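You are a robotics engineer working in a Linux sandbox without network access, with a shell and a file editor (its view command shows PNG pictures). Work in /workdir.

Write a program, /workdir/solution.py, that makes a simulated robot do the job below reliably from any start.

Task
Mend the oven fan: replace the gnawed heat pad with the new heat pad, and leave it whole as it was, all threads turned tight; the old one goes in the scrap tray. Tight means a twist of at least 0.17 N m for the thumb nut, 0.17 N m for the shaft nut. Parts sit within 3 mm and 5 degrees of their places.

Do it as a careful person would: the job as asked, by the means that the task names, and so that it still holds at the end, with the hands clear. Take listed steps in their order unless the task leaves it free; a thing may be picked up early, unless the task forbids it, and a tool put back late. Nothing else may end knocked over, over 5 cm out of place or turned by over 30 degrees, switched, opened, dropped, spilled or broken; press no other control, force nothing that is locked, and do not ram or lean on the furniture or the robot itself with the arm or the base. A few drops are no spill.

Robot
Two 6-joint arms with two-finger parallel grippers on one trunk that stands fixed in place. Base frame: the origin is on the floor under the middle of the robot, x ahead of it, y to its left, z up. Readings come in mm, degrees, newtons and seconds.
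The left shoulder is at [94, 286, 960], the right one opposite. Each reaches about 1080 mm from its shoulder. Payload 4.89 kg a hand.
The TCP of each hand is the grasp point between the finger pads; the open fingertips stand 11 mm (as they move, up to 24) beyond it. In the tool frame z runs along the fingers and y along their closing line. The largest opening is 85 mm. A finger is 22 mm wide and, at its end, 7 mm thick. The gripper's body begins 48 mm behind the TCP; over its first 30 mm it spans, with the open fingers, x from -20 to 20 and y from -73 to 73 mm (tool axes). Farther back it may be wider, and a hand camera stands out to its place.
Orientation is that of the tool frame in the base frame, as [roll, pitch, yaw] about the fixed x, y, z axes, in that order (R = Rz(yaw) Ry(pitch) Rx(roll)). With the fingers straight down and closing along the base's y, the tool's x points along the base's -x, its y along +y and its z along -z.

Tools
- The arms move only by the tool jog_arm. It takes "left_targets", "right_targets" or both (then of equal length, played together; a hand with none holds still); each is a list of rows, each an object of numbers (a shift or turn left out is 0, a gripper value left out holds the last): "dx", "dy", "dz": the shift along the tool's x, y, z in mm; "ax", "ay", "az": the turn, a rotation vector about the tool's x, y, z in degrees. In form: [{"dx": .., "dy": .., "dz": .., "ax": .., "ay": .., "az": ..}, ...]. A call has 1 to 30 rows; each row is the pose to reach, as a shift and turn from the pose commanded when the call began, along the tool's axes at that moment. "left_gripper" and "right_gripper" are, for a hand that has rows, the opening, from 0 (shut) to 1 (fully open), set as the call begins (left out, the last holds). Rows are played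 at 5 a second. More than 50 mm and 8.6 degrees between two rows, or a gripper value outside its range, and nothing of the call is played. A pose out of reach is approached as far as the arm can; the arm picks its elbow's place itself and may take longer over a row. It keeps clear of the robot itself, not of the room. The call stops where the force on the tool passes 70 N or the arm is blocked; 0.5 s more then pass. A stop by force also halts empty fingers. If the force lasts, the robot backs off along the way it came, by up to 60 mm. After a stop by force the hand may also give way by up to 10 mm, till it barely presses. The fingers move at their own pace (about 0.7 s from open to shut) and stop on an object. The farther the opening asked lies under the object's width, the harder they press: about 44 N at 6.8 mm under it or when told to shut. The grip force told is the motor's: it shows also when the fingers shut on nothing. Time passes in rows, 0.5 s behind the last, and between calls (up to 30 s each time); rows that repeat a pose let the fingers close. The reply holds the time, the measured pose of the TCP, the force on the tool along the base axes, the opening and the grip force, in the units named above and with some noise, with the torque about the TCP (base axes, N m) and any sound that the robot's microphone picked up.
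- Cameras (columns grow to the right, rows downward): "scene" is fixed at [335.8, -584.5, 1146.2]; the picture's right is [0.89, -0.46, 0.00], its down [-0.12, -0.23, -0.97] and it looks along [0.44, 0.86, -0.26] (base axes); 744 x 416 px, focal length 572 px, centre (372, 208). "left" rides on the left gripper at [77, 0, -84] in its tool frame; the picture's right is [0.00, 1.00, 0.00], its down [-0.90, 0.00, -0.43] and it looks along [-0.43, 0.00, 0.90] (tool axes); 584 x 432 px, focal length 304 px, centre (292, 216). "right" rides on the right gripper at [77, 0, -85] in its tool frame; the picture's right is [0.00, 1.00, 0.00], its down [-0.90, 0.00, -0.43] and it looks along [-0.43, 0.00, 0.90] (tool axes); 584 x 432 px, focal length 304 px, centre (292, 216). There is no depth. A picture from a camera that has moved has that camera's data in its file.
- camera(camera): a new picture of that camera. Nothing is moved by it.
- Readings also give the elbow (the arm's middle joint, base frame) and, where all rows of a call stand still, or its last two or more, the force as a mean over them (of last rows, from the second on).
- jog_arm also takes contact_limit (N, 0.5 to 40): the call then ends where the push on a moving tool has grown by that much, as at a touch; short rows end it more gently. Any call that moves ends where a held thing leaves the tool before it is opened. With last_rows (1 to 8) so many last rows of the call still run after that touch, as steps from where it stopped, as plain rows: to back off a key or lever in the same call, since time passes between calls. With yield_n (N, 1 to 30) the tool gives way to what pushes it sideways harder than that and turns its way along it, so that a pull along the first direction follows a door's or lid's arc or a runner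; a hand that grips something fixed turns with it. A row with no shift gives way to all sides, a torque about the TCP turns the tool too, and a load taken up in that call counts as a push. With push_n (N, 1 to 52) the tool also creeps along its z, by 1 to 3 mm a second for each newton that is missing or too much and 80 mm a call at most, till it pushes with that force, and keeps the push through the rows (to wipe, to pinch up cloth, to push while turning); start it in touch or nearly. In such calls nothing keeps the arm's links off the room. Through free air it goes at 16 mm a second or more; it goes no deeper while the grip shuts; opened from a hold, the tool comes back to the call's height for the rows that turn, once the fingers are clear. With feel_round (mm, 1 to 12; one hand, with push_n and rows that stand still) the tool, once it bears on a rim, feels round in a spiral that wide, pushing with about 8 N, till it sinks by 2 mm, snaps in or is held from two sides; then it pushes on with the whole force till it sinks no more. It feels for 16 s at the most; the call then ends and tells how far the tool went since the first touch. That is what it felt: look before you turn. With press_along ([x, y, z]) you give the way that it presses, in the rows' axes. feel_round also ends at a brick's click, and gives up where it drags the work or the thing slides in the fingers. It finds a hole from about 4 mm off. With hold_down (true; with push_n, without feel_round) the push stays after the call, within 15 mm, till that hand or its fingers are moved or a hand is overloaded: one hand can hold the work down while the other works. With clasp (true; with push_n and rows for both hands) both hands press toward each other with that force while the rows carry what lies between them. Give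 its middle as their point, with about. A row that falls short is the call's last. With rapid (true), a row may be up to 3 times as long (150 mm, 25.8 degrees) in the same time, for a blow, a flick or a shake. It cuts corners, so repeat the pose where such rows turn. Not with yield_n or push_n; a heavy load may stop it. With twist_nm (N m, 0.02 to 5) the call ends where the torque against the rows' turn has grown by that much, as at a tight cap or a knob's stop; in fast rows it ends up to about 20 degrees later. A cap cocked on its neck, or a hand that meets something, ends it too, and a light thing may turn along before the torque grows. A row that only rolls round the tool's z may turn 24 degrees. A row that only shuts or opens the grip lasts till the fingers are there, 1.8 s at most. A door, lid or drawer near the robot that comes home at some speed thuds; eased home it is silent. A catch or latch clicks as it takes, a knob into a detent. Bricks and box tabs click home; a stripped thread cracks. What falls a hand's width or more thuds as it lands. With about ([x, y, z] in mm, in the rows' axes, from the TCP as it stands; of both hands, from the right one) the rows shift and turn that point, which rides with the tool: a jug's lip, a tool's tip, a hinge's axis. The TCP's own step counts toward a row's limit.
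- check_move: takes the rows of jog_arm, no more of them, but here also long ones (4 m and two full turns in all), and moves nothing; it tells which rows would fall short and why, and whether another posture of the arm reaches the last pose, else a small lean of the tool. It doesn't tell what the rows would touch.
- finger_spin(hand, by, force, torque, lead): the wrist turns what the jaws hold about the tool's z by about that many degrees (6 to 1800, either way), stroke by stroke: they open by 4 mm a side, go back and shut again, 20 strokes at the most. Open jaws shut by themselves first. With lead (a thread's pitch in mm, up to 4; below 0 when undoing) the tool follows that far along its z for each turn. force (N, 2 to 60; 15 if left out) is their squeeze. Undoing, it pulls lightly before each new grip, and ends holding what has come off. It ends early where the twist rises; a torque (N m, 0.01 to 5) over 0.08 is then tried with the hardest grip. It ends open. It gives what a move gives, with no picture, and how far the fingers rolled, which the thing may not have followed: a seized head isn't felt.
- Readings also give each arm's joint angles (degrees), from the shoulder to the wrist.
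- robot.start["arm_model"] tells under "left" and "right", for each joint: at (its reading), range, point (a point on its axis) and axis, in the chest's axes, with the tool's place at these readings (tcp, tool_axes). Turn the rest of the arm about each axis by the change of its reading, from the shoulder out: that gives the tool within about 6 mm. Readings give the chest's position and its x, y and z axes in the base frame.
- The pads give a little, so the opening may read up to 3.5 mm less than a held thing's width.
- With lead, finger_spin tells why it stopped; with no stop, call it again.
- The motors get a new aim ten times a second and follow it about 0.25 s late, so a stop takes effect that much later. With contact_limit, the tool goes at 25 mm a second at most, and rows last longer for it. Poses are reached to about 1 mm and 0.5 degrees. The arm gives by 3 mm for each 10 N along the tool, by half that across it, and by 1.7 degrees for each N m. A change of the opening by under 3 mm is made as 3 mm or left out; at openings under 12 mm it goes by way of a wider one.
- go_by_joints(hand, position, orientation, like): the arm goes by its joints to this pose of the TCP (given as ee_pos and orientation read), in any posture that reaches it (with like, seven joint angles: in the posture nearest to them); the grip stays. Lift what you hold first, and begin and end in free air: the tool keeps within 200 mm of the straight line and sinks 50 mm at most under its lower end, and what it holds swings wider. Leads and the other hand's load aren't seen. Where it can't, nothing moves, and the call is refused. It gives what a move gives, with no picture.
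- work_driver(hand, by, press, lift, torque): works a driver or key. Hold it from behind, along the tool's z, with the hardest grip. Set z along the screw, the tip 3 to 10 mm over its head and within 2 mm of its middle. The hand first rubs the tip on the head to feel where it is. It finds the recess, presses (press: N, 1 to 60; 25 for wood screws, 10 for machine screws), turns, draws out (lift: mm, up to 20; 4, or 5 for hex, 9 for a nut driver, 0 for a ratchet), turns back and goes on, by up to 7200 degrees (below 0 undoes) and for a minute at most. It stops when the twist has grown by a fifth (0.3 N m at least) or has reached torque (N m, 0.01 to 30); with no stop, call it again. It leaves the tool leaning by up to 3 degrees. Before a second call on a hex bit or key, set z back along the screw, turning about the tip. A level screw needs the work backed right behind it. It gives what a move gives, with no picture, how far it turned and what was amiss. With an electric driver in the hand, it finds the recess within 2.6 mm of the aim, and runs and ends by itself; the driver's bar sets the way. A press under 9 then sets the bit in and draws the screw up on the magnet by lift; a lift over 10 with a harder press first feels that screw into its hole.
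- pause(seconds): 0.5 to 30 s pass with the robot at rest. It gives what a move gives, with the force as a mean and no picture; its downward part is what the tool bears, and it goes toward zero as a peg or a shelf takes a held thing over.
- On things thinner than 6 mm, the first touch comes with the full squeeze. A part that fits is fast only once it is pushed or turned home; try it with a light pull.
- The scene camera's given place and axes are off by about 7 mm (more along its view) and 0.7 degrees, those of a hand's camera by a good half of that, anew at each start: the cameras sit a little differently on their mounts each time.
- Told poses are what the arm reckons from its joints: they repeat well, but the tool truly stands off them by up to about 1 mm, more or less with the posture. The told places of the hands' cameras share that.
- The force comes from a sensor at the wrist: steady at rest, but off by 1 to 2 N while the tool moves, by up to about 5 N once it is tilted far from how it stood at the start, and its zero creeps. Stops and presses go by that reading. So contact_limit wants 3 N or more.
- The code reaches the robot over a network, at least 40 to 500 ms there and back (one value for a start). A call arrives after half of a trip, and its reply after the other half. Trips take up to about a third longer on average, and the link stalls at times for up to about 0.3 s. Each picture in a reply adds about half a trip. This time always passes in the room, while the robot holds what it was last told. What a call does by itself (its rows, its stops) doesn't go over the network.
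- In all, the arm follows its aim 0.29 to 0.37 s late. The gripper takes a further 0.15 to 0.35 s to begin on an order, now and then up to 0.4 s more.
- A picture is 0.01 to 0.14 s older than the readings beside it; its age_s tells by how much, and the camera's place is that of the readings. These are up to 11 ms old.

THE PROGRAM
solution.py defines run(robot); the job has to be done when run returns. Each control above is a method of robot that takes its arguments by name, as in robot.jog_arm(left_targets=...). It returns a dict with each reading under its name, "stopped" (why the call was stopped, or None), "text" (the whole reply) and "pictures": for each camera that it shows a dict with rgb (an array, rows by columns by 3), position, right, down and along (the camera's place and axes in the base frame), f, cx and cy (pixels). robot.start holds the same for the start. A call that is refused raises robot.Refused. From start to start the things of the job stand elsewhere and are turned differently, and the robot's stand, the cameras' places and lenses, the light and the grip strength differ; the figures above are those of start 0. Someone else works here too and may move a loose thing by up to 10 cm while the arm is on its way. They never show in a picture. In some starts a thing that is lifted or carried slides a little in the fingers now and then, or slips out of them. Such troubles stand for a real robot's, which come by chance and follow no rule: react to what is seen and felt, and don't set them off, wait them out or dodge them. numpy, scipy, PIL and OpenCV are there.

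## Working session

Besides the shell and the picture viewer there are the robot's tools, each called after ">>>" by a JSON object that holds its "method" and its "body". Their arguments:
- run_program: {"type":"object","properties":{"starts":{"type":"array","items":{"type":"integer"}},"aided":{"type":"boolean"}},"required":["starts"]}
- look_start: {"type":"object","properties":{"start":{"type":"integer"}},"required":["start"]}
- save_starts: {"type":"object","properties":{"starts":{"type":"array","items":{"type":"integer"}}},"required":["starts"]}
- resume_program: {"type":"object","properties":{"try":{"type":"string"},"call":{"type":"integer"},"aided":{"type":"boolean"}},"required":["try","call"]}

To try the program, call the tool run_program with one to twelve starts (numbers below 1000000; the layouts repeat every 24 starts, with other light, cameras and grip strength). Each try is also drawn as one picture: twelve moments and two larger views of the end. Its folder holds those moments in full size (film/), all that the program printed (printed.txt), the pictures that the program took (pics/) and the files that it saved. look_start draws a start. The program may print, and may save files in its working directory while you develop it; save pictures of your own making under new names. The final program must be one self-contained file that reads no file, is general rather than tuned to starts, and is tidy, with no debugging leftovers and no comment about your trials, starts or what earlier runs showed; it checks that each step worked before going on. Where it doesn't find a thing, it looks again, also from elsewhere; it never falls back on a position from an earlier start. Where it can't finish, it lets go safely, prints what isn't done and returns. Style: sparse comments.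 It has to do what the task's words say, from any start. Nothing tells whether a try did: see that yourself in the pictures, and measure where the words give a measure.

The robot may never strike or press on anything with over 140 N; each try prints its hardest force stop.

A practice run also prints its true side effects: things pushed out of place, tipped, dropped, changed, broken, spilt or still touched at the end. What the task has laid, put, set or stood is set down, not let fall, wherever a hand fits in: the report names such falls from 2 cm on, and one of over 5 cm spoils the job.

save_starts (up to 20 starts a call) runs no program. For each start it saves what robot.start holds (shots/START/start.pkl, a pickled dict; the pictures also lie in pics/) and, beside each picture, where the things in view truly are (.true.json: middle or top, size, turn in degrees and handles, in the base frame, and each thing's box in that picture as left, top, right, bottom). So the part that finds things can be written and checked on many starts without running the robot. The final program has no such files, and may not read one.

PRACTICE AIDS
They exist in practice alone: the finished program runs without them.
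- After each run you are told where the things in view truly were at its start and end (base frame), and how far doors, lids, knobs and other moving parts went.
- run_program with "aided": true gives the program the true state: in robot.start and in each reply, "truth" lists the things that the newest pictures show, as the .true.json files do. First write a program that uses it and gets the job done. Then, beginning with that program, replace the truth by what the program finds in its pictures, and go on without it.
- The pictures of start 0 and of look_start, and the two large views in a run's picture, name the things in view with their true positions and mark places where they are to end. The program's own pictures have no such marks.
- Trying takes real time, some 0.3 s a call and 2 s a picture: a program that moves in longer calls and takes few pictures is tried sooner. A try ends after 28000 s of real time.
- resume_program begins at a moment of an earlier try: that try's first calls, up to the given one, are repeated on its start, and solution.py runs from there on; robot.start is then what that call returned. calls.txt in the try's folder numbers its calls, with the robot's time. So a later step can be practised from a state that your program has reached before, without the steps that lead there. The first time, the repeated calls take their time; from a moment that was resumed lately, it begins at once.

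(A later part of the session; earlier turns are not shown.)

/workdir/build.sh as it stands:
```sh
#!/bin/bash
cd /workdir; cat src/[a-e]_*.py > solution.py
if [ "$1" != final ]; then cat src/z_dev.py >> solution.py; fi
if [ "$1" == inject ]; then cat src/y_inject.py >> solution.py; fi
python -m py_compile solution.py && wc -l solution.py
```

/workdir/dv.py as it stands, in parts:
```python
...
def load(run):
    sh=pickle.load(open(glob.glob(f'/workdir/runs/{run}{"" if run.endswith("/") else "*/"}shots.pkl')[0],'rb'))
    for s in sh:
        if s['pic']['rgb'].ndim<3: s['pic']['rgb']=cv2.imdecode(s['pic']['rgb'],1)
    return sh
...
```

```bash
cd /workdir && sed -n 295,385p src/e_job.py; diff -r src_bak_ctx7 src | head -200
```

```text
            if bound_for is not None and lean_of(tool) < 20:
                tool = inverse(bound_for) @ arm.within_reach(bound_for @ tool, 30, about)
            return arm.within_reach(part.pose @ tool, 20, about)

        def trouble(grasp):
            if bound_for is not None and lean_of(grasp.tool) < 20:
                if abs(arm.swing(bound_for @ grasp.tool)) > MAX_SWING - 10:
                    return np.inf
            tool = reaching(grasp)
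            lean = norm(step_between(part.pose @ grasp.tool, tool)[3:])
            return self.strain(tool, grasp, part) + lean + 20 * likeness(tool, failed)

        leans = [lean_of(part.pose @ grasp.tool) for _, grasp in part.grasps]
        grasp = cheapest([(cost + lean / 6, grasp) for (cost, grasp), lean in zip(part.grasps, leans)
                          if lean < MAX_LEAN], trouble, 160)
        if grasp is None:
            raise Unfinished(f'the {part.name} lies where the hand does not fit')
        return replace(grasp, tool=inverse(part.pose) @ reaching(grasp))

    def approach(self, part, grasp):
        """Bring the open fingers round the part, looking on the way. Returns whether all was as expected."""
        play = 2.5 if grasp.lined_up is None else 6
        for distance, tolerance in ((APPROACH, 25), (24, 5), (0, 5)):
            expected = part.pose
            goal = self.arm.within_reach(backed(expected @ grasp.tool, distance))
            if distance == APPROACH:
                self.travel(goal, grasp.opening)
            elif self.arm.feel_to(goal, 4, 12 * (distance == 0), -goal[:3, 2]) > play:
                return False
            if not self.scene.may_be_there(self.look(), part):
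                return False
            if abs(step_between(expected, part.pose)).max() > tolerance:
                return False
        return True

    def grab(self, part, grasp):
        """Shut the fingers and draw the part out. Returns whether it came along."""
        arm, start = self.arm, self.arm.aim
        arm.grip(grasp.width - 12)
        if not -4 < arm.width - grasp.width < 2.2:
            return False
        on_pin, tucked_in = self.scene.is_on_pin(part), part.is_nut and self.scene.is_overhung(part)
        pose = fit([arm.look()], part.shape, part.pose, part.slack, 8)[0]
        self.take(part, pose, grasp.width)
        if on_pin:
            free = arm.rise(max(5, self.scene.bench + part.guide + 3 - pose[2, 3]), 5, contact_limit=15)
        else:
            free = arm.back_off(APPROACH if tucked_in else 20, 5, contact_limit=15)
        self.check_grip()
        if not free:
            arm.feel_to(start, 15, 3)
            self.release()
        return free

    def pry_up(self, part, grasp):
        """Pinch the impeller's rim. As the hand rises, the disc swings into line with the fingers."""
        arm = self.arm
        arm.grip(0)
        if arm.rise(80, 3, contact_limit=20) and arm.width < 4:
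            self.take(part, arm.tool @ inverse(grasp.lined_up), grasp.width)
        return self.held is part

    def drag_clear(self, part, tried):
        """Press on a part that lies too close to something and slide it to more room. Returns whether it tried."""
        arm, scene, shut = self.arm, self.scene, Grasp(None, 0, 0)
        outline = apply(part.pose, part.shape.rim + part.shape.middle)
        tool = cheapest([(cost, arm.within_reach(tool, 40, fingertip(0))) for cost, tool in part.presses()],
                        lambda tool: self.strain(tool, shut, part) + 20 * likeness(tool, tried), 160)

        def dragged(way):
            return arm.within_reach(shifted(tool, way), 40, fingertip(0))

        def room(way):
            points = np.vstack([outline + share * way for share in (0.15, 0.3, 0.6, 1)])
            gaps = np.minimum(scene.gaps(dots(points), part), on_plan(scene.inland, points))
            return gaps.mean() + min(0, gaps.min()) - self.strain(dragged(way), shut, part) / 8

        if tool is not None:
            tried.append(tool)
            way = max(at_height(circle(36), 0), key=room)
            self.travel(arm.within_reach(backed(tool, APPROACH)), 0)
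            if arm.feel_to(raised(tool, -3), 4, 20, -tool[:3, 2]) < 20:
                end = raised(dragged(way), arm.aim[2, 3] - tool[2, 3])
                arm.move(end, step=3, push_n=7, press_along=arm.downward)
            arm.back_off(max(20, APPROACH + (arm.aim - tool)[:3, 3] @ tool[:3, 2]))
            self.search(part)
        return tool is not None

    def pick(self, part, bound_for):
        arm, failed, pressed = self.arm, [], []
        for _ in range(16):
diff -r src_bak_ctx7/b_parts.py src/b_parts.py
156c156
<         offsets = {PAD: (0, -22, 22, -44, 44), PLATE: (0, -20, 20), IMPELLER: (0,)}.get(self.shape, (0, -4, 4))
---
>         offsets = {PAD: (0, -22, 22, -44, 44), PLATE: (0, -20, 20), IMPELLER: (0,)}.get(self.shape, (0, -4, 4, -8, 8))
171a172,180
> 
>     def presses(self):
>         """Where the shut fingertips can bear on it as it lies, as (cost, tool pose)."""
>         alongs, asides, leans = ((0,), (0, 6, 12), range(0, 41, 10)) if self.is_nut else ((0, -30, 30), (0,), (0,))
>         for along, aside, lean, side, yaw in product(alongs, asides, leans, (-1, 1), range(0, 360, 15)):
>             x, y, z = apply(self.pose, self.shape.middle + (along, 0, 0))
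>             top = apply(self.pose, self.shape.corners)[:, 2].max() if self.is_nut else z
>             tip = frame(x, y, top, yaw) @ pointing_down(-side * aside, lean=side * lean)
>             yield abs(along) / 8 + aside / 3 + lean / 4, backed(tip, fingertip(0))
diff -r src_bak_ctx7/d_arm.py src/d_arm.py
28a29,32
>     @property
>     def downward(self):
>         return (-UP @ self.aim[:3, :3]).tolist()
> 
diff -r src_bak_ctx7/d_scene.py src/d_scene.py
45a46,49
>     def is_overhung(self, part):
>         column = np.vstack([apply(raised(part.pose, by), part.shape.corners) for by in range(30, 131, 10)])
>         return self.gaps(dots(column), part).min() < 6
> 
diff -r src_bak_ctx7/e_job.py src/e_job.py
5a6
> APPROACH = 75       # the last stretch toward a part, which is gone by feel
72c73,80
<                 for pose in arm.path(start, end, 28 if self.held else 40)]
---
>                 for pose in arm.path(start, end, self.pace(start, end))]
> 
>     def pace(self, start, end):
>         """The length of a row. A nut nears the fan slowly: dropped at speed, it would fly in under the bracket."""
>         if not self.held:
>             return 40
>         nearing = apart(end, self.scene.fan) < min(100, apart(start, self.scene.fan) - 5)
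>         return 13 if nearing and self.held.is_nut else 28
88c96
<         swept = np.vstack([wide - np.r_[by * tool[:3, 2], 0] for by in (0, 20, 45, 75)])
---
>         swept = np.vstack([wide - np.r_[by * tool[:3, 2], 0] for by in (0, 20, 45, APPROACH)])
100a109,110
>         if but and gap < 2 and scene.gaps(arm.balls(backed(tool, APPROACH), grasp.opening)).min() < 2:
>             return np.inf
105c115
<         return (8 * max(0, sunk) + 3 * max(0, 6 - gap) + max(0, 25 - gap) / 4
---
>         return (8 * max(0, sunk) + np.interp(gap, (-40, -4, 1, 6, 25), (154, 60, 21, 5, 0))
307c317
<         for distance, tolerance in ((75, 25), (24, 5), (0, 5)):
---
>         for distance, tolerance in ((APPROACH, 25), (24, 5), (0, 5)):
310c320
<             if distance == 75:
---
>             if distance == APPROACH:
326c336
<         on_pin = self.scene.is_on_pin(part)
---
>         on_pin, tucked_in = self.scene.is_on_pin(part), part.is_nut and self.scene.is_overhung(part)
332c342
<             free = arm.back_off(20, 5, contact_limit=15)
---
>             free = arm.back_off(APPROACH if tucked_in else 20, 5, contact_limit=15)
347,349c357,359
<     def drag_clear(self, part):
<         """Press on a slab that lies too close to something, and slide it to where it has more room."""
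<         arm, scene = self.arm, self.scene
---
>     def drag_clear(self, part, tried):
>         """Press on a part that lies too close to something and slide it to more room. Returns whether it tried."""
>         arm, scene, shut = self.arm, self.scene, Grasp(None, 0, 0)
350a361,365
>         tool = cheapest([(cost, arm.within_reach(tool, 40, fingertip(0))) for cost, tool in part.presses()],
>                         lambda tool: self.strain(tool, shut, part) + 20 * likeness(tool, tried), 160)
> 
>         def dragged(way):
>             return arm.within_reach(shifted(tool, way), 40, fingertip(0))
353,354c368,370
<             points = np.vstack([outline + share * way for share in (0.3, 0.6, 1)])
<             return np.minimum(scene.gaps(dots(points), part), on_plan(scene.inland, points)).sum()
---
>             points = np.vstack([outline + share * way for share in (0.15, 0.3, 0.6, 1)])
>             gaps = np.minimum(scene.gaps(dots(points), part), on_plan(scene.inland, points))
>             return gaps.mean() + min(0, gaps.min()) - self.strain(dragged(way), shut, part) / 8
356,360d371
<         way, shut = max(at_height(circle(36), 0), key=room), Grasp(None, 0, 0)
<         tips = [(abs(x) / 8, pointing_down(*apply(part.pose, part.shape.middle + (x, 0, 0)), yaw))
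<                 for x, yaw in product((0, -30, 30), range(0, 360, 30))]
<         tool = cheapest([(cost, arm.within_reach(backed(tip, fingertip(0)), 40, fingertip(0))) for cost, tip in tips],
<                         lambda tool: self.strain(tool, shut, part) + self.strain(shifted(tool, way), shut, part), 200)
362,365c373,379
<             self.travel(raised(tool, 40), 0)
<             if arm.feel_to(raised(tool, -3), 4, 20) < 20:
<                 arm.move(shifted(arm.aim, way), step=3, push_n=7)
<             arm.rise(40)
---
>             tried.append(tool)
>             way = max(at_height(circle(36), 0), key=room)
>             self.travel(arm.within_reach(backed(tool, APPROACH)), 0)
>             if arm.feel_to(raised(tool, -3), 4, 20, -tool[:3, 2]) < 20:
>                 end = raised(dragged(way), arm.aim[2, 3] - tool[2, 3])
>                 arm.move(end, step=3, push_n=7, press_along=arm.downward)
>             arm.back_off(max(20, APPROACH + (arm.aim - tool)[:3, 3] @ tool[:3, 2]))
366a381
>         return tool is not None
369,370c384,385
<         arm, failed = self.arm, []
<         for attempt in range(10):
---
>         arm, failed, pressed = self.arm, [], []
>         for _ in range(16):
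372c387,389
<             low = part.is_slab and abs(pose[2, 2]) > 0.8 and part.shape.lowest(pose) < self.scene.bench + 20
---
>             flat = part.is_nut or part.is_slab and abs(pose[2, 2]) > 0.8
>             slides = flat and part.shape.lowest(pose) < self.scene.bench + 20
>             cramped = part.is_slab and self.clearance(pose @ grasp.tool, grasp, part) < 0
375,377c392
<                 if low and attempt < 6 and (len(failed) > 1 or self.clearance(pose @ grasp.tool, grasp, part) < 0):
<                     failed = failed[2:]
<                     self.drag_clear(part)
---
>                 if slides and len(failed) + 4 * cramped > len(pressed) + 1 and self.drag_clear(part, pressed):
385c400
<             arm.back_off(max(0, 75 + (arm.aim - pose @ grasp.tool)[:3, 3] @ arm.aim[:3, 2]))
---
>             arm.back_off(max(0, APPROACH + (arm.aim - pose @ grasp.tool)[:3, 3] @ arm.aim[:3, 2]))
496c511
<                 arm.jog([np.zeros(6)] * 2, push_n=8, feel_round=4 + attempt, press_along=list(-UP @ arm.aim[:3, :3]))
---
>                 arm.jog([np.zeros(6)] * 2, push_n=8, feel_round=4 + attempt, press_along=arm.downward)
```

```bash
cd /workdir && cat src/x_drag.py src/y_inject.py; cat src/z_dev.py; ls runs | tail -20
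```

```text
# ---- experiment: lay the new pad against the tray, then pick it up ----
def _steps(self):
    scene, arm = self.scene, self.arm
    def beside():
        arm = self.arm; part = scene.new_pad
        self.fetch(part)
        tray = scene.tray.pose
        spots = [tray @ frame(0, s * (59 + 27 + 32), 0, yaw) for s in (-1, 1) for yaw in (0, 180)]
        spot = min(spots, key=lambda p: self.strain_at(p) - on_plan(scene.inland, p[None, :3, 3])[0] / 5)
        self.set_down(spot)
        way = (tray - part.pose)[:3, 3] * (1, 1, 0); way *= 29 / norm(way)
        top = apply(part.pose, part.shape.middle)
        tool = arm.within_reach(pointing_down(*top + UP * fingertip(0), yaw_of(part.pose) + 90), 40)
        tool = arm.swung(tool, wrap(arm.swing(tool), 180))
        self.travel(raised(tool, 40), 0)
        arm.feel_to(raised(tool, -3), 4, 20)
        arm.move(shifted(arm.aim, way), step=3, push_n=7)
        arm.rise(40)
        self.search(part)
        self.fetch(part)
        self.park(part)
    return [('survey', self.survey), ('beside', beside)]
Job.steps = _steps
_wrap(Job, 'drag_clear', True)

# ---- injected drops (development only) ----
_travel = Job.travel
_DROPS = {}
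def _travel2(self, goal, width=None):
    arm = self.arm
    if 'rng' not in _DROPS: _DROPS['rng'] = np.random.default_rng(int(abs(self.arms[0].home[:3, 3] @ (1000, 100, 10) + self.arms[1].home[:3, 3] @ (7, 70, 700))) + SEED)
    rng = _DROPS['rng']
    if self.held:
        route = self.route(goal, arm.width)
        key = self.held, _S.get('phase')
        if len(route) > 7 and key not in _DROPS and rng.random() < CHANCE.get(self.held.name, 0.35):
            _DROPS[key] = True
            k = rng.integers(1, len(route) - 4)
            arm.follow(route[:k])
            w = self.grasp.width
            _log('INJECT', self.held.name, _fmt(self.load_at(arm.tool)))
            arm.follow([route[k - 1]] + route[k:k + 3], w + 12)
            arm.grip(w - 12)
            self.check_grip()
    return _travel(self, goal, width)
Job.travel = _travel2
_persist = Job.persist
def _persist2(self, step, part):
    _S['phase'] = step.__name__ + str(self.scene.old_pad.fitted)
    return _persist(self, step, part)
Job.persist = _persist2
SEED, CHANCE = 0, {'impeller': 0.2}


# ---- development wrapper ----
import pickle, traceback, time
_LOG = open('log.txt', 'w')
_SHOTS = []
_S = dict(t=0, truth=[], n=0, depth=0)
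np.set_printoptions(suppress=True, precision=2, linewidth=220)
def _log(*a):
    print(f"{_S['t']:7.1f} #{_S['n']:<4d}" + '  ' * _S['depth'], *a, file=_LOG, flush=True)
def _fmt(x):
    if isinstance(x, Part): return x.name + (f'{x.offset:+.0f}' if x.offset else '')
    if isinstance(x, np.ndarray) and x.shape == (4, 4): return f"<{x[0,3]:.1f} {x[1,3]:.1f} {x[2,3]:.1f} y{yaw_of(x):.1f} t{tilt_of(x):.1f}>"
    if isinstance(x, (float, np.floating)): return f'{x:.2f}'
    if isinstance(x, (tuple, list)): return '(' + ' '.join(_fmt(y) for y in x[:8]) + ')'
    if isinstance(x, Grasp): return f'{_fmt(x.tool)} w{x.width:.0f}/{x.opening:.0f}'
    if isinstance(x, View): return f'view{getattr(x, "no", "")}'
    return str(x)
_NAMES = {'new pad': 'new heat pad', 'gnawed pad': 'gnawed heat pad', 'impeller': 'fan impeller'}
def _true(part):
    return ' '.join(f"T{t['centre']} y{t['yaw']} t{t.get('tilt')} z{t.get('foot_top_z')}" for t in _S['truth'] or [] if t['name'] == _NAMES.get(part.name, part.name) and 'centre' in t)
def _wrap(cls, name, pre=False, post=None):
    f = getattr(cls, name)
    def g(self, *a, **k):
        if pre: _log(name, *map(_fmt, a))
        _S['depth'] += 1
        try: r = f(self, *a, **k)
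        except Exception as e:
            _S['depth'] -= 1; _log(name, 'RAISED', repr(e)); raise
        _S['depth'] -= 1
        if post: _log(name, *map(_fmt, a), '->', _fmt(r), post(self, *a))
        return r
    setattr(cls, name, g)
for _n in 'drag_clear pry_up remove refit pick park scrap lay_in_tray set_down slip_over unscrew screw_down tighten search survey measure_studs withdraw release'.split():
    _wrap(Job, _n, True)
_hold = lambda s: step_between(frame(pitch=180), inverse(s.grasp.tool))
_acc = Scene.accept
def _acc2(self, part, found, least):
    r = _acc(self, part, found, least)
    rs = sorted(found, key=lambda x: -x[0]); _S['rs'] = ' '.join([f'{x[0]:.2f}' for x in rs[:1]] + [f'alt {x[0]:.2f}/t{tilt_of(x[1]):.0f}' for x in rs if x[0] > 0.3 and abs(x[1] - rs[0][1])[:3, 2:].max() > 0.9 and (abs(x[1] - rs[0][1])[:3, 3].max() > 6 or abs(x[1] - rs[0][1])[:3, 2].max() > 0.5)][:1])
    return r
Scene.accept = _acc2
_wrap(Scene, 'locate', post=lambda s, v, p, *a: _fmt(p.pose) + ' ' + _S['rs'] + ' ' + _true(p))
_wrap(Scene, 'identify', post=lambda s, v, p, *a: _fmt(p.pose) + ' ' + _S['rs'] + ' ' + _true(p))
_wrap(Job, 'seat_error', post=lambda s, p: _true(p))
_wrap(Job, 'check_hold', post=lambda s: f"{_hold(s)} {_fmt(s.load_at(s.arm.tool))} {_true(s.held)}")
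_wrap(Job, 'take', post=lambda s, p, *a: f"{_hold(s)} w{s.arm.width} {_true(p)}")
_wrap(Job, 'choose_spot', post=lambda *a: '')
_wrap(Job, 'choose_grasp', post=lambda s, p, *a: '')
_wrap(Job, 'calibrate', post=lambda s, *a: f"fan {_fmt(s.scene.fan)} blades {s.scene.blades:.2f} mount {step_between(np.eye(4), s.arm.mount)}")
_wrap(Job, 'measure_studs', post=lambda s: f"fan {_fmt(s.scene.fan)} blades {s.scene.blades:.2f}")
_wrap(Job, 'lifts_freely', post=lambda s: '')
_wrap(Job, 'tighten', post=lambda s, n: f'felt {n.felt}')
_route = Job.route
def _route2(self, goal, width):
    r = _route(self, goal, width)
    if self.held: _log('carry', f'{max(self.held.shape.lowest(self.load_at(p)) for p in r) - self.scene.bench:.0f} high', len(r), 'rows, swing', round(self.arm.swing(r[0])), round(self.arm.swing(r[-1])))
    return r
Job.route = _route2
_CALLS = open('moves.txt', 'w')
class _Robot:
    def __init__(self, robot):
        self._r = robot; self.start = robot.start; self.Refused = robot.Refused
    def __getattr__(self, name):
        def call(**k):
            _S['n'] += 1
            r = getattr(self._r, name)(**k)
            _S['t'] = r.get('t', _S['t'])
            if name == 'camera': _S['truth'] = r.get('truth'); _S['pic'] = r['pictures'][k['camera']]
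            elif 't' in r:
                h = 'left' if 'left_targets' in k or k.get('hand') == 'left' else 'right'
                extra = ' | '.join(l[:200] for l in r['text'].split('\n') if l and not l.startswith(('t:', 'left_', 'right_', 'chest', 'left joints', 'right joints', 'stops so far', 'hardest press')))
                rows = k.get(h + '_targets', [])
                print(f"{_S['t']:7.1f} #{_S['n']} {name} n={len(rows)}", np.array(list(rows[-1].values())) if rows else '', {a: b for a, b in k.items() if 'targets' not in a},
                      *[r[h + '_' + x] for x in ('ee_pos', 'orientation', 'ft_force', 'moment', 'width')], extra, file=_CALLS, flush=True)
                if extra and not ('contact_limit' in k and 'changed by as much' in extra and '|' not in extra): _log('   >>', extra[:150], r[h + '_ee_pos'], r[h + '_ft_force'], r[h + '_moment'], r[h + '_width'])
            return r
        return call
_look = Arm.look
def _look2(self):
    v = _look(self); v.no = len(_SHOTS)
    pic = dict(_S['pic']); pic['rgb'] = cv2.imencode('.jpg', pic['rgb'], [cv2.IMWRITE_JPEG_QUALITY, 96, cv2.IMWRITE_JPEG_SAMPLING_FACTOR, cv2.IMWRITE_JPEG_SAMPLING_FACTOR_444])[1]
    j = _S.get('job')
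    _SHOTS.append(dict(tag=f"#{_S['n']}", pic=pic, p=self.tool[:3, 3], R=self.tool[:3, :3], w=self.width, truth=_S['truth'], mount=self.mount,
                       fan=j.scene.fan, held=j.held and j.scene.parts.index(j.held), hold=j.grasp and inverse(j.grasp.tool), poses=[p.pose for p in j.scene.parts]))
    return v
Arm.look = _look2
_init = Job.__init__
def _init2(self, robot):
    _init(self, robot); _S['job'] = self
Job.__init__ = _init2
_run = run
def run(robot):
    t0 = time.process_time()
    try: _run(_Robot(robot))
    except Exception as e:
        _log('CRASH', traceback.format_exc()); print('CRASH', repr(e)[:200])
    finally:
        _log('cpu', round(time.process_time() - t0))
        pickle.dump(_SHOTS, open('shots.pkl', 'wb'))
        if _S.get('job'): cv2.imwrite('free.png', _S['job'].scene.bare.astype('uint8') * 155 + _S['job'].scene.top.astype('uint8') * 100)
041_start117
041_start118
041_start119
041_start120
041_start121
041_start122
042_start480003
042_start480004
042_start480005
042_start480006
042_start480007
042_start480008
042_start480009
042_start480010
042_start480011
042_start480012
042_start480013
042_start480014
043_start480010
044_start480010
```

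```bash
cd /workdir && ./build.sh && cat src/x_drag.py >> solution.py
```

```text
1895 solution.py
```

>>> {"method": "run_program", "body": {"starts": [1,3,6], "aided": true}}

```text
start 1: the program ran to its end; ended at 248 s after 100 calls; force stops 0; side effects: none; picture: runs/045_start1/film.png
truly, at the start (base frame, mm): new heat pad middle [725.0, 221.0, 746.0], turned 113.0 degrees; clamp plate middle [818.0, 297.0, 831.0], turned -90.0 degrees; fan impeller middle [818.0, 297.0, 859.0], turned -90.0 degrees; thumb nut middle [818.0, 245.0, 833.0], turned -90.0 degrees; shaft nut middle [818.0, 297.0, 877.0], turned -90.0 degrees; gnawed heat pad middle [818.0, 297.0, 816.0], turned -90.0 degrees; scrap tray top [780.0, 16.0, 744.0], turned -67.0 degrees
truly, at the end (base frame, mm): new heat pad middle [849.0, 477.0, 746.0], turned -38.0 degrees; clamp plate middle [818.0, 297.0, 831.0], turned -90.0 degrees; fan impeller middle [818.0, 297.0, 859.0], turned -90.0 degrees; thumb nut middle [818.0, 245.0, 833.0], turned -90.0 degrees; shaft nut middle [818.0, 297.0, 877.0], turned -90.0 degrees; gnawed heat pad middle [818.0, 297.0, 816.0], turned -90.0 degrees; scrap tray top [780.0, 16.0, 744.0], turned -67.0 degrees; scrap tray middle [780.0, 16.0, 752.0], turned -67.0 degrees
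The heat pad is replaced and the fan is whole again.

start 3: the program ran to its end; ended at 226 s after 100 calls; force stops 0; side effects: none; picture: runs/045_start3/film.png
truly, at the start (base frame, mm): new heat pad middle [769.0, -121.0, 746.0], turned 39.0 degrees; clamp plate middle [894.0, -121.0, 831.0], turned -135.0 degrees; fan impeller middle [894.0, -121.0, 859.0], turned -135.0 degrees; thumb nut middle [858.0, -158.0, 833.0], turned -135.0 degrees; shaft nut middle [894.0, -121.0, 877.0], turned -135.0 degrees; gnawed heat pad middle [894.0, -121.0, 816.0], turned -135.0 degrees; scrap tray top [827.0, -271.0, 744.0], turned -163.0 degrees; scrap tray middle [827.0, -271.0, 752.0], turned -163.0 degrees
truly, at the end (base frame, mm): new heat pad middle [730.0, -105.0, 746.0], turned 48.0 degrees; clamp plate middle [894.0, -121.0, 831.0], turned -135.0 degrees; fan impeller middle [895.0, -121.0, 859.0], turned -77.0 degrees; thumb nut middle [858.0, -158.0, 833.0], turned -135.0 degrees; shaft nut middle [894.0, -121.0, 878.0], turned -103.0 degrees; gnawed heat pad middle [894.0, -121.0, 816.0], turned -135.0 degrees; scrap tray top [827.0, -270.0, 744.0], turned -163.0 degrees; scrap tray middle [827.0, -270.0, 752.0], turned -163.0 degrees
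The heat pad is replaced and the fan is whole again.

start 6: the program ran to its end; ended at 281 s after 114 calls; force stops 0; side effects: none; picture: runs/045_start6/film.png
truly, at the start (base frame, mm): new heat pad middle [727.0, -40.0, 746.0], turned 40.0 degrees; clamp plate middle [818.0, 247.0, 831.0], turned -90.0 degrees; fan impeller middle [818.0, 247.0, 859.0], turned -90.0 degrees; thumb nut middle [818.0, 299.0, 833.0], turned -90.0 degrees; thumb nut middle [818.0, 195.0, 833.0], turned -90.0 degrees; shaft nut middle [818.0, 247.0, 877.0], turned -90.0 degrees; gnawed heat pad middle [818.0, 247.0, 816.0], turned -90.0 degrees; scrap tray top [912.0, 83.0, 744.0], turned -98.0 degrees
truly, at the end (base frame, mm): new heat pad middle [893.0, 398.0, 746.0], turned 113.0 degrees; clamp plate middle [818.0, 247.0, 831.0], turned -90.0 degrees; fan impeller middle [818.0, 247.0, 859.0], turned -90.0 degrees; thumb nut middle [818.0, 195.0, 833.0], turned -90.0 degrees; shaft nut middle [818.0, 247.0, 877.0], turned -90.0 degrees; gnawed heat pad middle [818.0, 247.0, 816.0], turned -90.0 degrees; scrap tray top [912.0, 83.0, 744.0], turned -98.0 degrees; scrap tray middle [912.0, 83.0, 752.0], turned -98.0 degrees
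The heat pad is replaced and the fan is whole again.
```

```bash
cd /workdir && for s in 1 3 6; do echo == $s; cut -c1-200 runs/045_start$s/log.txt | tail -n +8; done
```

```text
== 1
   61.5 #31     locate view14 new pad -> True <726.1 220.6 740.7 y113.1 t0.0> 1.32 T[725.0, 221.0, 746.0] y113.0 t0 z[740.0, 753.0]
   65.5 #33     locate view15 new pad -> True <726.2 220.8 740.7 y113.1 t0.0> 1.30 T[725.0, 221.0, 746.0] y113.0 t0 z[740.0, 753.0]
   68.3 #35     take new pad <726.6 221.0 740.7 y113.3 t0.0> 54 -> None [ -39.45    0.99  -38.4    23.33    0.44 -178.38] w54.0 T[725.0, 221.0, 747.0] y113.0 t0 z[740.0, 753.0]
   70.2 #36   set_down <887.6 61.8 740.7 y-67.4 t0.0>
   70.2 #36     carry 143 high 39 rows, swing -53 122
   79.9 #39     check_hold -> True [ -40.44   -0.55  -39.2    23.58    0.52 -178.4 ] <889.6 61.4 778.5 y-67.3 t0.3> T[889.0, 61.0, 785.0] y-67.0 t0 z[778.0, 791.0]
   84.3 #41     release
   87.3 #44     locate view18 new pad -> True <887.5 61.5 740.7 y-67.4 t0.0> 1.36 T[886.0, 62.0, 746.0] y-67.0 t0 z[740.0, 753.0]
  100.9 #48   search new pad
  117.4 #54     identify (view19 view20 view21) new pad <887.5 61.5 740.7 y-67.4 t0.0> -> True <861.9 51.4 740.7 y-68.2 t0.0> 1.18 T[861.0, 51.0, 746.0] y-68.0 t0 z[740.0, 753.0]
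  137.7 #62     identify (view22 view23 view24 view25) new pad <861.9 51.4 740.7 y-68.2 t0.0> -> True <861.8 51.4 740.7 y-68.3 t0.0> 1.21 T[861.0, 51.0, 746.0] y-68.0 t0 z[740.0, 753.0]
  137.7 #62   pick new pad None
  137.7 #62     choose_grasp new pad None () -> <-0.0 0.0 23.3 y-0.0 t180.0> w54/74 
  137.7 #62     drag_clear new pad ()
  137.7 #62       drag_clear new pad ()
  166.2 #67         search new pad
  182.3 #73           identify (view26 view27 view28) new pad <861.8 51.4 740.7 y-68.3 t0.0> -> True <893.8 63.3 740.7 y-67.8 t0.0> 1.17 T[893.0, 63.0, 746.0] y-68.0 t0 z[740.0, 753.0]
  202.7 #81           identify (view29 view30 view31 view32) new pad <893.8 63.3 740.7 y-67.8 t0.0> -> True <893.6 63.3 740.7 y-67.8 t0.0> 1.19 alt 0.66/t15 T[893.0, 63.0, 746.0] y-68.0 t0 z[740.0, 75
  202.7 #81     choose_grasp new pad None () -> <0.0 0.0 23.3 y0.0 t180.0> w54/74 
  213.9 #83     locate view33 new pad -> True <893.6 63.4 740.7 y-67.7 t0.0> 1.31 T[893.0, 63.0, 746.0] y-68.0 t0 z[740.0, 753.0]
  218.3 #85     locate view34 new pad -> True <893.7 63.6 740.7 y-67.7 t0.0> 1.21 T[893.0, 63.0, 746.0] y-68.0 t0 z[740.0, 753.0]
  222.2 #87     locate view35 new pad -> True <893.7 63.5 740.7 y-67.7 t0.0> 1.15 T[893.0, 63.0, 746.0] y-68.0 t0 z[740.0, 753.0]
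  224.8 #89     take new pad <894.8 63.8 740.7 y-68.1 t0.0> 54 -> None [  0.3    0.61 -23.77  -0.1    0.1   -0.  ] w54.0 T[894.0, 64.0, 747.0] y-68.0 t0 z[740.0, 753.0]
  226.8 #90   park new pad
  226.8 #90     choose_spot new pad () -> <849.2 476.5 740.7 y-38.0 t0.0> 
  226.8 #90     set_down <849.2 476.5 740.7 y-38.0 t0.0>
  226.8 #90       carry 156 high 24 rows, swing -53 -52
  233.0 #92       check_hold -> True [  0.58  -0.04 -23.99   0.23   0.07  -0.02] <849.2 475.8 778.3 y-38.2 t0.3> T[848.0, 476.0, 785.0] y-38.0 t0 z[778.0, 791.0]
  237.5 #94       release
  240.3 #97       locate view38 new pad -> True <850.2 476.8 740.7 y-38.2 t0.0> 1.28 T[849.0, 477.0, 746.0] y-38.0 t0 z[740.0, 753.0]
  240.3 #97   withdraw
  248.2 #100  cpu 62
== 3
   60.3 #33     locate view15 new pad -> True <767.2 -122.0 739.2 y39.0 t0.0> 1.28 T[769.0, -121.0, 746.0] y39.0 t0 z[740.0, 753.0]
   64.2 #35     locate view16 new pad -> True <767.4 -122.0 739.2 y39.0 t0.0> 1.25 T[769.0, -121.0, 746.0] y39.0 t0 z[740.0, 753.0]
   66.7 #37     take new pad <767.0 -121.2 739.2 y38.8 t0.0> 54 -> None [ 22.14   0.43 -24.1   -0.5    0.1   -0.18] w53.9 T[768.0, -121.0, 747.0] y39.0 t0 z[740.0, 753.0]
   68.5 #38   set_down <858.3 -383.0 739.2 y16.6 t0.0>
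   68.5 #38     carry 136 high 18 rows, swing 27 25
   73.0 #40     check_hold -> True [ 20.43   0.25 -29.13   0.6   11.66   0.58] <856.0 -384.0 771.9 y17.2 t11.7> T[858.0, -383.0, 779.0] y17.0 t12 z[759.0, 800.0]
   77.3 #42     release
   80.2 #45     locate view19 new pad -> True <857.5 -382.9 739.2 y16.3 t0.0> 1.32 T[859.0, -382.0, 746.0] y16.0 t0 z[740.0, 753.0]
   93.4 #49   search new pad
  106.5 #55     identify (view20 view21 view22) new pad <857.5 -382.9 739.2 y16.3 t0.0> -> True <851.2 -356.0 739.2 y18.6 t0.0> 1.17 T[853.0, -356.0, 746.0] y19.0 t0 z[740.0, 753.0]
  126.1 #63     identify (view23 view24 view25 view26) new pad <851.2 -356.0 739.2 y18.6 t0.0> -> True <851.1 -355.9 739.2 y18.8 t0.0> 1.15 alt 0.65/t19 T[853.0, -356.0, 746.0] y19.0 t0 z[740.0, 753.0
  126.1 #63   pick new pad None
  126.1 #63     choose_grasp new pad None () -> <-0.0 0.0 23.3 y0.0 t180.0> w54/74 
  126.1 #63     drag_clear new pad ()
  126.1 #63       drag_clear new pad ()
  150.2 #67         search new pad
  163.1 #73           identify (view27 view28 view29) new pad <851.1 -355.9 739.2 y18.8 t0.0> -> True <860.2 -390.5 739.2 y18.2 t0.0> 1.13 T[862.0, -390.0, 746.0] y18.0 t0 z[740.0, 753.0]
  182.2 #81           identify (view30 view31 view32 view33) new pad <860.2 -390.5 739.2 y18.2 t0.0> -> True <860.4 -390.6 739.2 y18.3 t0.0> 1.15 alt 0.74/t0 T[862.0, -390.0, 746.0] y18.0 t0 z[740.0, 
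  182.2 #81     choose_grasp new pad None () -> <-0.0 -0.0 23.3 y-0.0 t180.0> w54/74 
  195.4 #83     locate view34 new pad -> True <860.3 -390.8 739.2 y18.2 t0.0> 1.31 T[862.0, -390.0, 746.0] y18.0 t0 z[740.0, 753.0]
  199.7 #85     locate view35 new pad -> True <860.1 -390.9 739.2 y18.2 t0.0> 1.30 T[862.0, -390.0, 746.0] y18.0 t0 z[740.0, 753.0]
  203.6 #87     locate view36 new pad -> True <860.2 -391.0 739.2 y18.2 t0.0> 1.30 T[862.0, -390.0, 746.0] y18.0 t0 z[740.0, 753.0]
  206.2 #89     take new pad <860.3 -391.0 739.2 y18.3 t0.0> 54 -> None [  0.02  -0.05 -23.56  -0.     0.1   -0.15] w53.9 T[862.0, -390.0, 747.0] y18.0 t0 z[740.0, 753.0]
  208.0 #90   park new pad
  208.0 #90     choose_spot new pad () -> <728.3 -106.5 739.2 y48.3 t0.0> 
  208.0 #90     set_down <728.3 -106.5 739.2 y48.3 t0.0>
  208.0 #90       carry 136 high 19 rows, swing 26 34
  212.9 #92       check_hold -> True [ -0.02   0.67 -23.56   0.19  -0.05  -0.15] <727.5 -105.8 777.2 y48.0 t0.3> T[729.0, -105.0, 785.0] y48.0 t0 z[778.0, 791.0]
  217.2 #94       release
  220.0 #97       locate view39 new pad -> True <728.5 -105.9 739.2 y48.1 t0.0> 1.28 T[730.0, -105.0, 746.0] y48.0 t0 z[740.0, 753.0]
  220.0 #97   withdraw
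  226.4 #100  cpu 63
== 6
   56.7 #31     locate view14 new pad -> True <725.9 -40.7 740.3 y40.4 t0.0> 1.31 T[727.0, -40.0, 746.0] y40.0 t0 z[740.0, 753.0]
   60.7 #33     locate view15 new pad -> True <725.6 -40.6 740.3 y40.4 t0.0> 1.28 T[727.0, -40.0, 746.0] y40.0 t0 z[740.0, 753.0]
   63.4 #35     take new pad <725.2 -40.0 740.3 y40.6 t0.0> 54 -> None [  0.12   0.5  -22.76   0.1   -0.3    0.18] w54.1 T[726.0, -40.0, 747.0] y40.0 t0 z[740.0, 753.0]
   65.0 #36   set_down <792.9 98.0 740.3 y82.5 t0.0>
   65.0 #36     carry 97 high 16 rows, swing 66 96
   69.2 #38     check_hold -> True [  1.86   0.86 -23.21  -0.4  -13.27   0.08] <792.7 99.3 777.4 y82.4 t13.0> T[793.0, 98.0, 784.0] y82.0 t13 z[762.0, 806.0]
   73.0 #40     release
   75.8 #43     locate view18 new pad -> False <793.3 98.3 740.3 y82.6 t0.0> 0.00 T[794.0, 98.0, 750.0] y83.0 t3 z[740.0, 760.0]
   75.8 #43     search new pad
   94.5 #50       identify (view19 view20 view21) new pad <793.3 98.3 740.3 y82.6 t0.0> -> True <793.3 98.4 743.4 y82.7 t2.7> 1.07 alt 0.80/t3 T[794.0, 98.0, 750.0] y83.0 t3 z[740.0, 760.0]
  114.3 #58       identify (view22 view23 view24 view25) new pad <793.3 98.4 743.4 y82.7 t2.7> -> True <793.4 98.2 743.1 y82.7 t2.6> 1.11 alt 0.77/t3 T[794.0, 98.0, 750.0] y83.0 t3 z[740.0, 760.0]
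  136.0 #62   search new pad
  150.2 #68     identify (view26 view27 view28) new pad <793.4 98.2 743.1 y82.7 t2.6> -> True <822.0 94.1 743.3 y81.7 t2.6> 1.11 T[823.0, 94.0, 750.0] y82.0 t3 z[740.0, 759.0]
  170.3 #76     identify (view29 view30 view31 view32) new pad <822.0 94.1 743.3 y81.7 t2.6> -> True <821.9 93.9 743.0 y81.7 t2.8> 1.11 T[823.0, 94.0, 750.0] y82.0 t3 z[740.0, 759.0]
  170.3 #76   pick new pad None
  170.3 #76     choose_grasp new pad None () -> <44.0 -0.0 30.8 y0.0 t180.0> w54/74 
  170.3 #76     drag_clear new pad ()
  170.3 #76       drag_clear new pad ()
  196.1 #80         search new pad
  210.1 #86           identify (view33 view34 view35) new pad <821.9 93.9 743.0 y81.7 t2.8> -> True <792.3 78.7 740.3 y83.1 t0.0> 1.08 alt 0.71/t0 T[793.0, 79.0, 746.0] y83.0 t0 z[740.0, 753.0]
  230.0 #94           identify (view36 view37 view38 view39) new pad <792.3 78.7 740.3 y83.1 t0.0> -> True <792.3 78.8 740.3 y83.2 t0.0> 1.10 alt 0.73/t0 T[793.0, 79.0, 746.0] y83.0 t0 z[740.0, 753.0]
  230.0 #94     choose_grasp new pad None () -> <-0.0 0.0 23.3 y-0.0 t180.0> w54/74 
  246.4 #97     locate view40 new pad -> True <792.4 78.8 740.3 y83.1 t0.0> 1.30 T[793.0, 79.0, 746.0] y83.0 t0 z[740.0, 753.0]
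  250.7 #99     locate view41 new pad -> True <792.0 78.5 740.3 y83.1 t0.0> 1.27 T[793.0, 79.0, 746.0] y83.0 t0 z[740.0, 753.0]
  254.6 #101    locate view42 new pad -> True <792.2 78.8 740.3 y83.1 t0.0> 1.24 T[793.0, 79.0, 746.0] y83.0 t0 z[740.0, 753.0]
  257.2 #103    take new pad <791.2 78.8 740.3 y83.4 t0.0> 54 -> None [  0.1    0.86 -23.16  -0.1    0.     0.18] w54.1 T[792.0, 79.0, 747.0] y83.0 t0 z[740.0, 753.0]
  258.9 #104  park new pad
  258.9 #104    choose_spot new pad () -> <892.4 396.8 740.3 y113.4 t0.0> 
  258.9 #104    set_down <892.4 396.8 740.3 y113.4 t0.0>
  258.9 #104      carry 157 high 23 rows, swing 99 106
  264.7 #106      check_hold -> False [  0.1    0.86 -23.16  -0.1    0.     0.18] <893.2 397.4 778.0 y113.2 t0.1> T[894.0, 398.0, 784.0] y113.0 t0 z[778.0, 791.0]
  269.1 #108      release
  271.7 #111      locate view45 new pad -> True <892.9 397.0 740.3 y113.6 t0.0> 1.26 T[893.0, 398.0, 746.0] y113.0 t0 z[740.0, 753.0]
  271.7 #111  withdraw
  280.6 #114  cpu 77
```

```bash
cd /workdir && python - <<'E'
import pickle
S=pickle.load(open('runs/045_start3/shots.pkl','rb'))
for i,s in enumerate(S):
    print(i,s['tag'],s['p'].round(),[(t['name'][:9],t['yaw'],t['centre']) for t in s['truth'] or [] if t['name'] in('fan impeller','shaft nut') and 'centre' in t])
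E
cut -c1-260 runs/045_start3/moves.txt | sed -n 14,40p
```

```text
0 #2 [ 552.  101. 1114.] [('fan impel', -135.0, [894.0, -121.0, 859.0]), ('shaft nut', -135.0, [894.0, -121.0, 877.0])]
1 #4 [ 655. -369. 1067.] [('fan impel', -135.0, [894.0, -121.0, 859.0]), ('shaft nut', -135.0, [894.0, -121.0, 877.0])]
2 #7 [ 795. -140. 1008.] [('fan impel', -135.0, [894.0, -121.0, 859.0]), ('shaft nut', -135.0, [894.0, -121.0, 877.0])]
3 #9 [ 863. -127.  938.] [('fan impel', -135.0, [894.0, -121.0, 859.0]), ('shaft nut', -135.0, [894.0, -121.0, 877.0])]
4 #11 [ 837. -101.  943.] [('fan impel', -135.0, [894.0, -121.0, 859.0]), ('shaft nut', -135.0, [894.0, -121.0, 877.0])]
5 #13 [ 872. -125.  947.] [('fan impel', -135.0, [894.0, -121.0, 859.0]), ('shaft nut', -135.0, [894.0, -121.0, 877.0])]
6 #15 [ 863. -128.  937.] [('fan impel', -135.0, [894.0, -121.0, 859.0]), ('shaft nut', -135.0, [894.0, -121.0, 877.0])]
7 #17 [ 887. -122.  937.] [('fan impel', -135.0, [894.0, -121.0, 859.0]), ('shaft nut', -135.0, [894.0, -121.0, 877.0])]
8 #19 [ 862. -128.  937.] [('fan impel', -135.0, [894.0, -121.0, 859.0]), ('shaft nut', -135.0, [894.0, -121.0, 877.0])]
9 #21 [ 872. -126.  948.] [('fan impel', -135.0, [894.0, -121.0, 859.0]), ('shaft nut', -135.0, [894.0, -121.0, 877.0])]
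10 #23 [ 784. -142. 1018.] [('fan impel', -135.0, [894.0, -121.0, 859.0]), ('shaft nut', -135.0, [894.0, -121.0, 877.0])]
11 #25 [759.  -5. 999.] [('fan impel', -135.0, [894.0, -121.0, 859.0]), ('shaft nut', -135.0, [894.0, -121.0, 877.0])]
12 #27 [ 786. -142. 1000.] [('fan impel', -135.0, [894.0, -121.0, 859.0]), ('shaft nut', -135.0, [894.0, -121.0, 877.0])]
13 #29 [ 799. -323.  998.] [('fan impel', -135.0, [894.0, -121.0, 859.0]), ('shaft nut', -135.0, [894.0, -121.0, 877.0])]
14 #31 [ 750. -134.  837.] [('fan impel', -135.0, [894.0, -121.0, 859.0]), ('shaft nut', -135.0, [894.0, -121.0, 877.0])]
15 #33 [ 750. -135.  787.] [('fan impel', -135.0, [894.0, -121.0, 859.0]), ('shaft nut', -135.0, [894.0, -121.0, 877.0])]
16 #35 [ 750. -136.  763.] [('fan impel', -135.0, [894.0, -121.0, 859.0]), ('shaft nut', -135.0, [894.0, -121.0, 877.0])]
17 #37 [ 750. -136.  763.] [('fan impel', -135.0, [894.0, -121.0, 859.0]), ('shaft nut', -135.0, [894.0, -121.0, 877.0])]
18 #40 [ 837. -390.  801.] [('fan impel', -77.0, [895.0, -121.0, 859.0]), ('shaft nut', -103.0, [894.0, -121.0, 878.0])]
19 #45 [ 821. -393.  822.] [('fan impel', -77.0, [895.0, -121.0, 859.0]), ('shaft nut', -103.0, [894.0, -121.0, 878.0])]
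20 #51 [ 894. -336.  969.] [('fan impel', -77.0, [895.0, -121.0, 859.0]), ('shaft nut', -103.0, [894.0, -121.0, 878.0])]
21 #53 [ 798. -376.  969.] [('fan impel', -77.0, [895.0, -121.0, 859.0]), ('shaft nut', -103.0, [894.0, -121.0, 878.0])]
22 #55 [ 880. -438.  969.] [('fan impel', -77.0, [895.0, -121.0, 859.0]), ('shaft nut', -103.0, [894.0, -121.0, 878.0])]
23 #57 [ 890. -402.  869.] [('fan impel', -77.0, [895.0, -121.0, 859.0]), ('shaft nut', -103.0, [894.0, -121.0, 878.0])]
24 #59 [ 805. -395.  869.] [('fan impel', -77.0, [895.0, -121.0, 859.0]), ('shaft nut', -103.0, [894.0, -121.0, 878.0])]
25 #61 [ 812. -310.  869.] [('fan impel', -77.0, [895.0, -121.0, 859.0]), ('shaft nut', -103.0, [894.0, -121.0, 878.0])]
26 #63 [ 897. -318.  869.] [('fan impel', -77.0, [895.0, -121.0, 859.0]), ('shaft nut', -103.0, [894.0, -121.0, 878.0])]
27 #69 [ 886. -307.  970.] [('fan impel', -77.0, [895.0, -121.0, 859.0]), ('shaft nut', -103.0, [894.0, -121.0, 878.0])]
28 #71 [ 792. -351.  970.] [('fan impel', -77.0, [895.0, -121.0, 859.0]), ('shaft nut', -103.0, [894.0, -121.0, 878.0])]
29 #73 [ 877. -410.  969.] [('fan impel', -77.0, [895.0, -121.0, 859.0]), ('shaft nut', -103.0, [894.0, -121.0, 878.0])]
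30 #75 [ 896. -438.  869.] [('fan impel', -77.0, [895.0, -121.0, 859.0]), ('shaft nut', -103.0, [894.0, -121.0, 878.0])]
31 #77 [ 813. -427.  869.] [('fan impel', -77.0, [895.0, -121.0, 859.0]), ('shaft nut', -103.0, [894.0, -121.0, 878.0])]
32 #79 [ 824. -343.  870.] [('fan impel', -77.0, [895.0, -121.0, 859.0]), ('shaft nut', -103.0, [894.0, -121.0, 878.0])]
33 #81 [ 908. -354.  869.] [('fan impel', -77.0, [895.0, -121.0, 859.0]), ('shaft nut', -103.0, [894.0, -121.0, 878.0])]
34 #83 [ 860. -391.  837.] [('fan impel', -77.0, [895.0, -121.0, 859.0]), ('shaft nut', -103.0, [894.0, -121.0, 878.0])]
35 #85 [ 860. -391.  786.] [('fan impel', -77.0, [895.0, -121.0, 859.0]), ('shaft nut', -103.0, [894.0, -121.0, 878.0])]
36 #87 [ 860. -391.  762.] [('fan impel', -77.0, [895.0, -121.0, 859.0]), ('shaft nut', -103.0, [894.0, -121.0, 878.0])]
37 #89 [ 860. -391.  763.] [('fan impel', -77.0, [895.0, -121.0, 859.0]), ('shaft nut', -103.0, [894.0, -121.0, 878.0])]
38 #92 [ 728. -106.  801.] [('fan impel', -77.0, [895.0, -121.0, 859.0]), ('shaft nut', -103.0, [894.0, -121.0, 878.0])]
39 #97 [ 729. -106.  823.] [('fan impel', -77.0, [895.0, -121.0, 859.0]), ('shaft nut', -103.0, [894.0, -121.0, 878.0])]
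   42.1 #26 jog_arm n=6 [   0.13 -139.98    0.     -0.03   -0.06    0.  ] {'right_gripper': 1.0} [785.6, -142.2, 999.5] [-179.9, -0.2, -168.9] [0.0, 0.5, -0.1] [-0.06, 0.02, -0.01] 85.1 
   44.6 #28 jog_arm n=7 [  20.21 -180.04    0.19   -0.03   -0.06    0.03] {'right_gripper': 1.0} [799.4, -323.4, 998.4] [179.9, 0.3, -169.0] [-0.2, 0.7, 0.1] [-0.12, -0.01, -0.01] 85.1 
   56.0 #30 jog_arm n=9 [ 13.05 193.9  161.56   0.01   0.1  -28.04] {'right_gripper': 0.8705882352941177} [750.4, -134.1, 837.3] [-179.9, 0.0, -141.0] [0.0, 0.0, 0.5] [0.0, 0.02, 0.01] 74.4 
   60.3 #32 jog_arm n=12 [ 0.84 -0.61 50.94 -0.03 -0.    0.01] {'contact_limit': 4} [750.1, -135.1, 786.8] [-179.9, 0.0, -141.0] [-0.1, 0.6, 0.5] [-0.08, 0.0, 0.02] 74.4 
   64.2 #34 jog_arm n=10 [ 0.13 -0.15 24.09 -0.03  0.    0.01] {'contact_limit': 4} [750.2, -135.6, 763.2] [-179.9, 0.1, -141.0] [-0.1, -0.3, 0.8] [0.05, -0.01, 0.02] 74.4 
   66.7 #36 jog_arm n=1 [0. 0. 0. 0. 0. 0.] {'right_gripper': 0.49411764705882355} [750.2, -135.7, 763.3] [179.5, 0.1, -141.0] [-0.2, 0.7, 0.2] [-0.1, -0.02, 0.01] 53.9 
   68.5 #38 jog_arm n=5 [  0.   0. -20.  -0.   0.  -0.] {'contact_limit': 15} [750.1, -135.6, 782.3] [179.6, 0.1, -141.0] [0.2, 0.1, -1.0] [-0.04, 0.04, -0.01] 53.9 
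   73.0 #39 jog_arm n=18 [  92.3  -252.48  -19.22   -0.37   -0.16   22.18] {} [836.6, -390.3, 801.0] [179.7, 0.0, -163.3] [0.1, 1.0, -0.5] [-0.14, 0.03, 0.0] 53.9 
   74.5 #41 jog_arm n=2 [  3.52   0.89  15.57   1.05 -11.59   0.68] {} [832.5, -390.1, 784.7] [-179.6, 11.7, -164.2] [0.8, 0.4, 0.1] [-0.07, 0.12, -0.02] 53.9 
   77.3 #42 jog_arm n=11 [ 5.36  0.14 27.2   0.02  0.01 -0.09] {'contact_limit': 4} [833.3, -389.8, 762.9] [-179.6, 11.8, -164.2] [0.4, 1.1, 0.5] [-0.11, -0.05, -0.01] 53.9 stopped in row 11 (right hand): the force on the tool changed by as much as was asked; 
   78.8 #43 jog_arm n=1 [0. 0. 0. 0. 0. 0.] {'right_gripper': 0.8} [833.3, -389.9, 762.9] [-179.6, 11.8, -164.2] [0.7, 0.9, 0.0] [-0.11, 0.1, -0.03] 67.5 
   80.2 #44 jog_arm n=4 [  0.  -0. -60.   0.  -0.   0.] {} [821.4, -392.9, 821.6] [-179.6, 11.8, -164.2] [0.6, 0.7, -0.2] [-0.12, 0.08, -0.04] 67.5 
   86.0 #46 jog_arm n=14 [-34.31  -0.19  19.09   8.9    9.6   89.13] {'right_gripper': 0.0} [857.2, -383.0, 809.3] [-179.8, 0.0, 106.6] [-0.6, 0.6, 0.9] [-0.08, -0.08, 0.0] 0.0 
   89.4 #47 jog_arm n=17 [ 0.    0.15 42.81 -0.06  0.    0.09] {'contact_limit': 4} [857.4, -382.9, 776.9] [-179.9, 0.0, 106.7] [0.5, 0.0, 0.5] [-0.01, 0.08, 0.0] 0.0 stopped in row 14 (right hand): the force on the tool changed by as much as was asked; the co
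   92.1 #48 jog_arm n=10 [29.   0.2 -0.   0.  -0.  -0. ] {'push_n': 7} [850.7, -356.6, 776.7] [180.0, 0.2, 106.6] [0.6, -4.1, 6.8] [0.13, 0.09, -0.01] 0.0 
   93.4 #49 jog_arm n=3 [ -0.14   0.   -40.     0.    -0.     0.  ] {} [849.7, -354.7, 813.4] [-179.9, 0.0, 106.7] [0.3, 0.3, -0.3] [-0.04, 0.04, -0.02] 0.0 
   97.1 #50 jog_arm n=9 [   6.26   47.5  -155.93   -0.09    0.05   53.71] {'right_gripper': 1.0} [893.8, -335.5, 968.7] [179.8, 0.1, 53.0] [-0.1, 0.5, 0.1] [-0.06, 0.0, -0.02] 85.1 
  102.0 #52 jog_arm n=18 [ -89.9   -52.09   -0.17    0.      0.08 -120.  ] {'right_gripper': 1.0} [797.7, -375.6, 969.3] [179.8, 0.2, 172.7] [0.4, 0.4, -0.3] [-0.06, 0.06, 0.0] 85.1 
  106.5 #54 jog_arm n=18 [ -90.16  -51.8     0.06   -0.03    0.1  -120.09] {'right_gripper': 1.0} [880.5, -437.7, 969.1] [179.8, 0.0, -66.9] [-0.3, 0.6, 0.4] [-0.07, -0.03, 0.0] 85.1 
  114.8 #56 jog_arm n=5 [-29.69 -22.3   99.93   0.06   0.01 -16.87] {'right_gripper': 1.0} [889.7, -401.8, 869.1] [-179.8, 0.1, -50.5] [0.1, 0.4, 0.3] [-0.05, 0.02, 0.0] 85.1 
  118.5 #58 jog_arm n=14 [-59.84  60.17  -0.08  -0.02   0.07  89.88] {'right_gripper': 1.0} [805.3, -394.7, 869.2] [179.8, -0.3, -140.2] [0.3, 0.2, -0.3] [0.0, 0.04, 0.0] 85.1 
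  122.3 #60 jog_arm n=14 [-59.98  60.12  -0.04  -0.02  -0.12  89.97] {'right_gripper': 1.0} [812.4, -309.9, 869.1] [179.9, 0.1, 129.8] [-0.2, 0.1, 0.0] [-0.01, -0.02, 0.0] 85.1 
  126.1 #62 jog_arm n=14 [-60.03  60.09   0.02   0.05   0.    89.97] {'right_gripper': 1.0} [897.4, -318.2, 869.0] [180.0, 0.2, 39.9] [-0.4, 0.1, 0.3] [-0.01, -0.05, -0.01] 85.1 
  140.6 #64 jog_arm n=11 [-59.9   -0.24  24.29  -0.03   0.05 -65.1 ] {'right_gripper': 0.0} [851.0, -355.8, 844.9] [179.8, 0.0, 105.1] [0.4, 0.4, 0.0] [-0.03, 0.07, -0.01] 0.0 
  145.4 #65 jog_arm n=24 [-0.05 -0.06 77.99  0.06 -0.    0.03] {'contact_limit': 4} [851.2, -355.5, 776.9] [179.8, 0.0, 105.1] [0.3, 0.1, 0.5] [-0.01, 0.04, 0.01] 0.0 stopped in row 21 (right hand): the force on the tool changed by as much as was asked; the co
  148.7 #66 jog_arm n=13 [-36.4   -0.25  -0.     0.2   -0.     0.1 ] {'push_n': 7, 'press_along': [-2.168404344971009e-19, -0.0034906514152236376, 0.9999939076577903]} [861.2, -390.4, 776.6] [-179.9, 0.0, 105.1] [-0.5, 2.8, 6.0] [0.03, 0.01, 0.0] 0.0 
  150.2 #67 jog_arm n=4 [  0.     0.   -68.35  -0.    -0.    -0.  ] {} [860.8, -390.9, 841.4] [-179.8, 0.1, 105.1] [0.1, 0.3, 0.3] [-0.01, 0.02, -0.03] 0.0 
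```

```bash
cd /workdir && ./build.sh && cat r480010.py >> solution.py
```

```text
1895 solution.py
```

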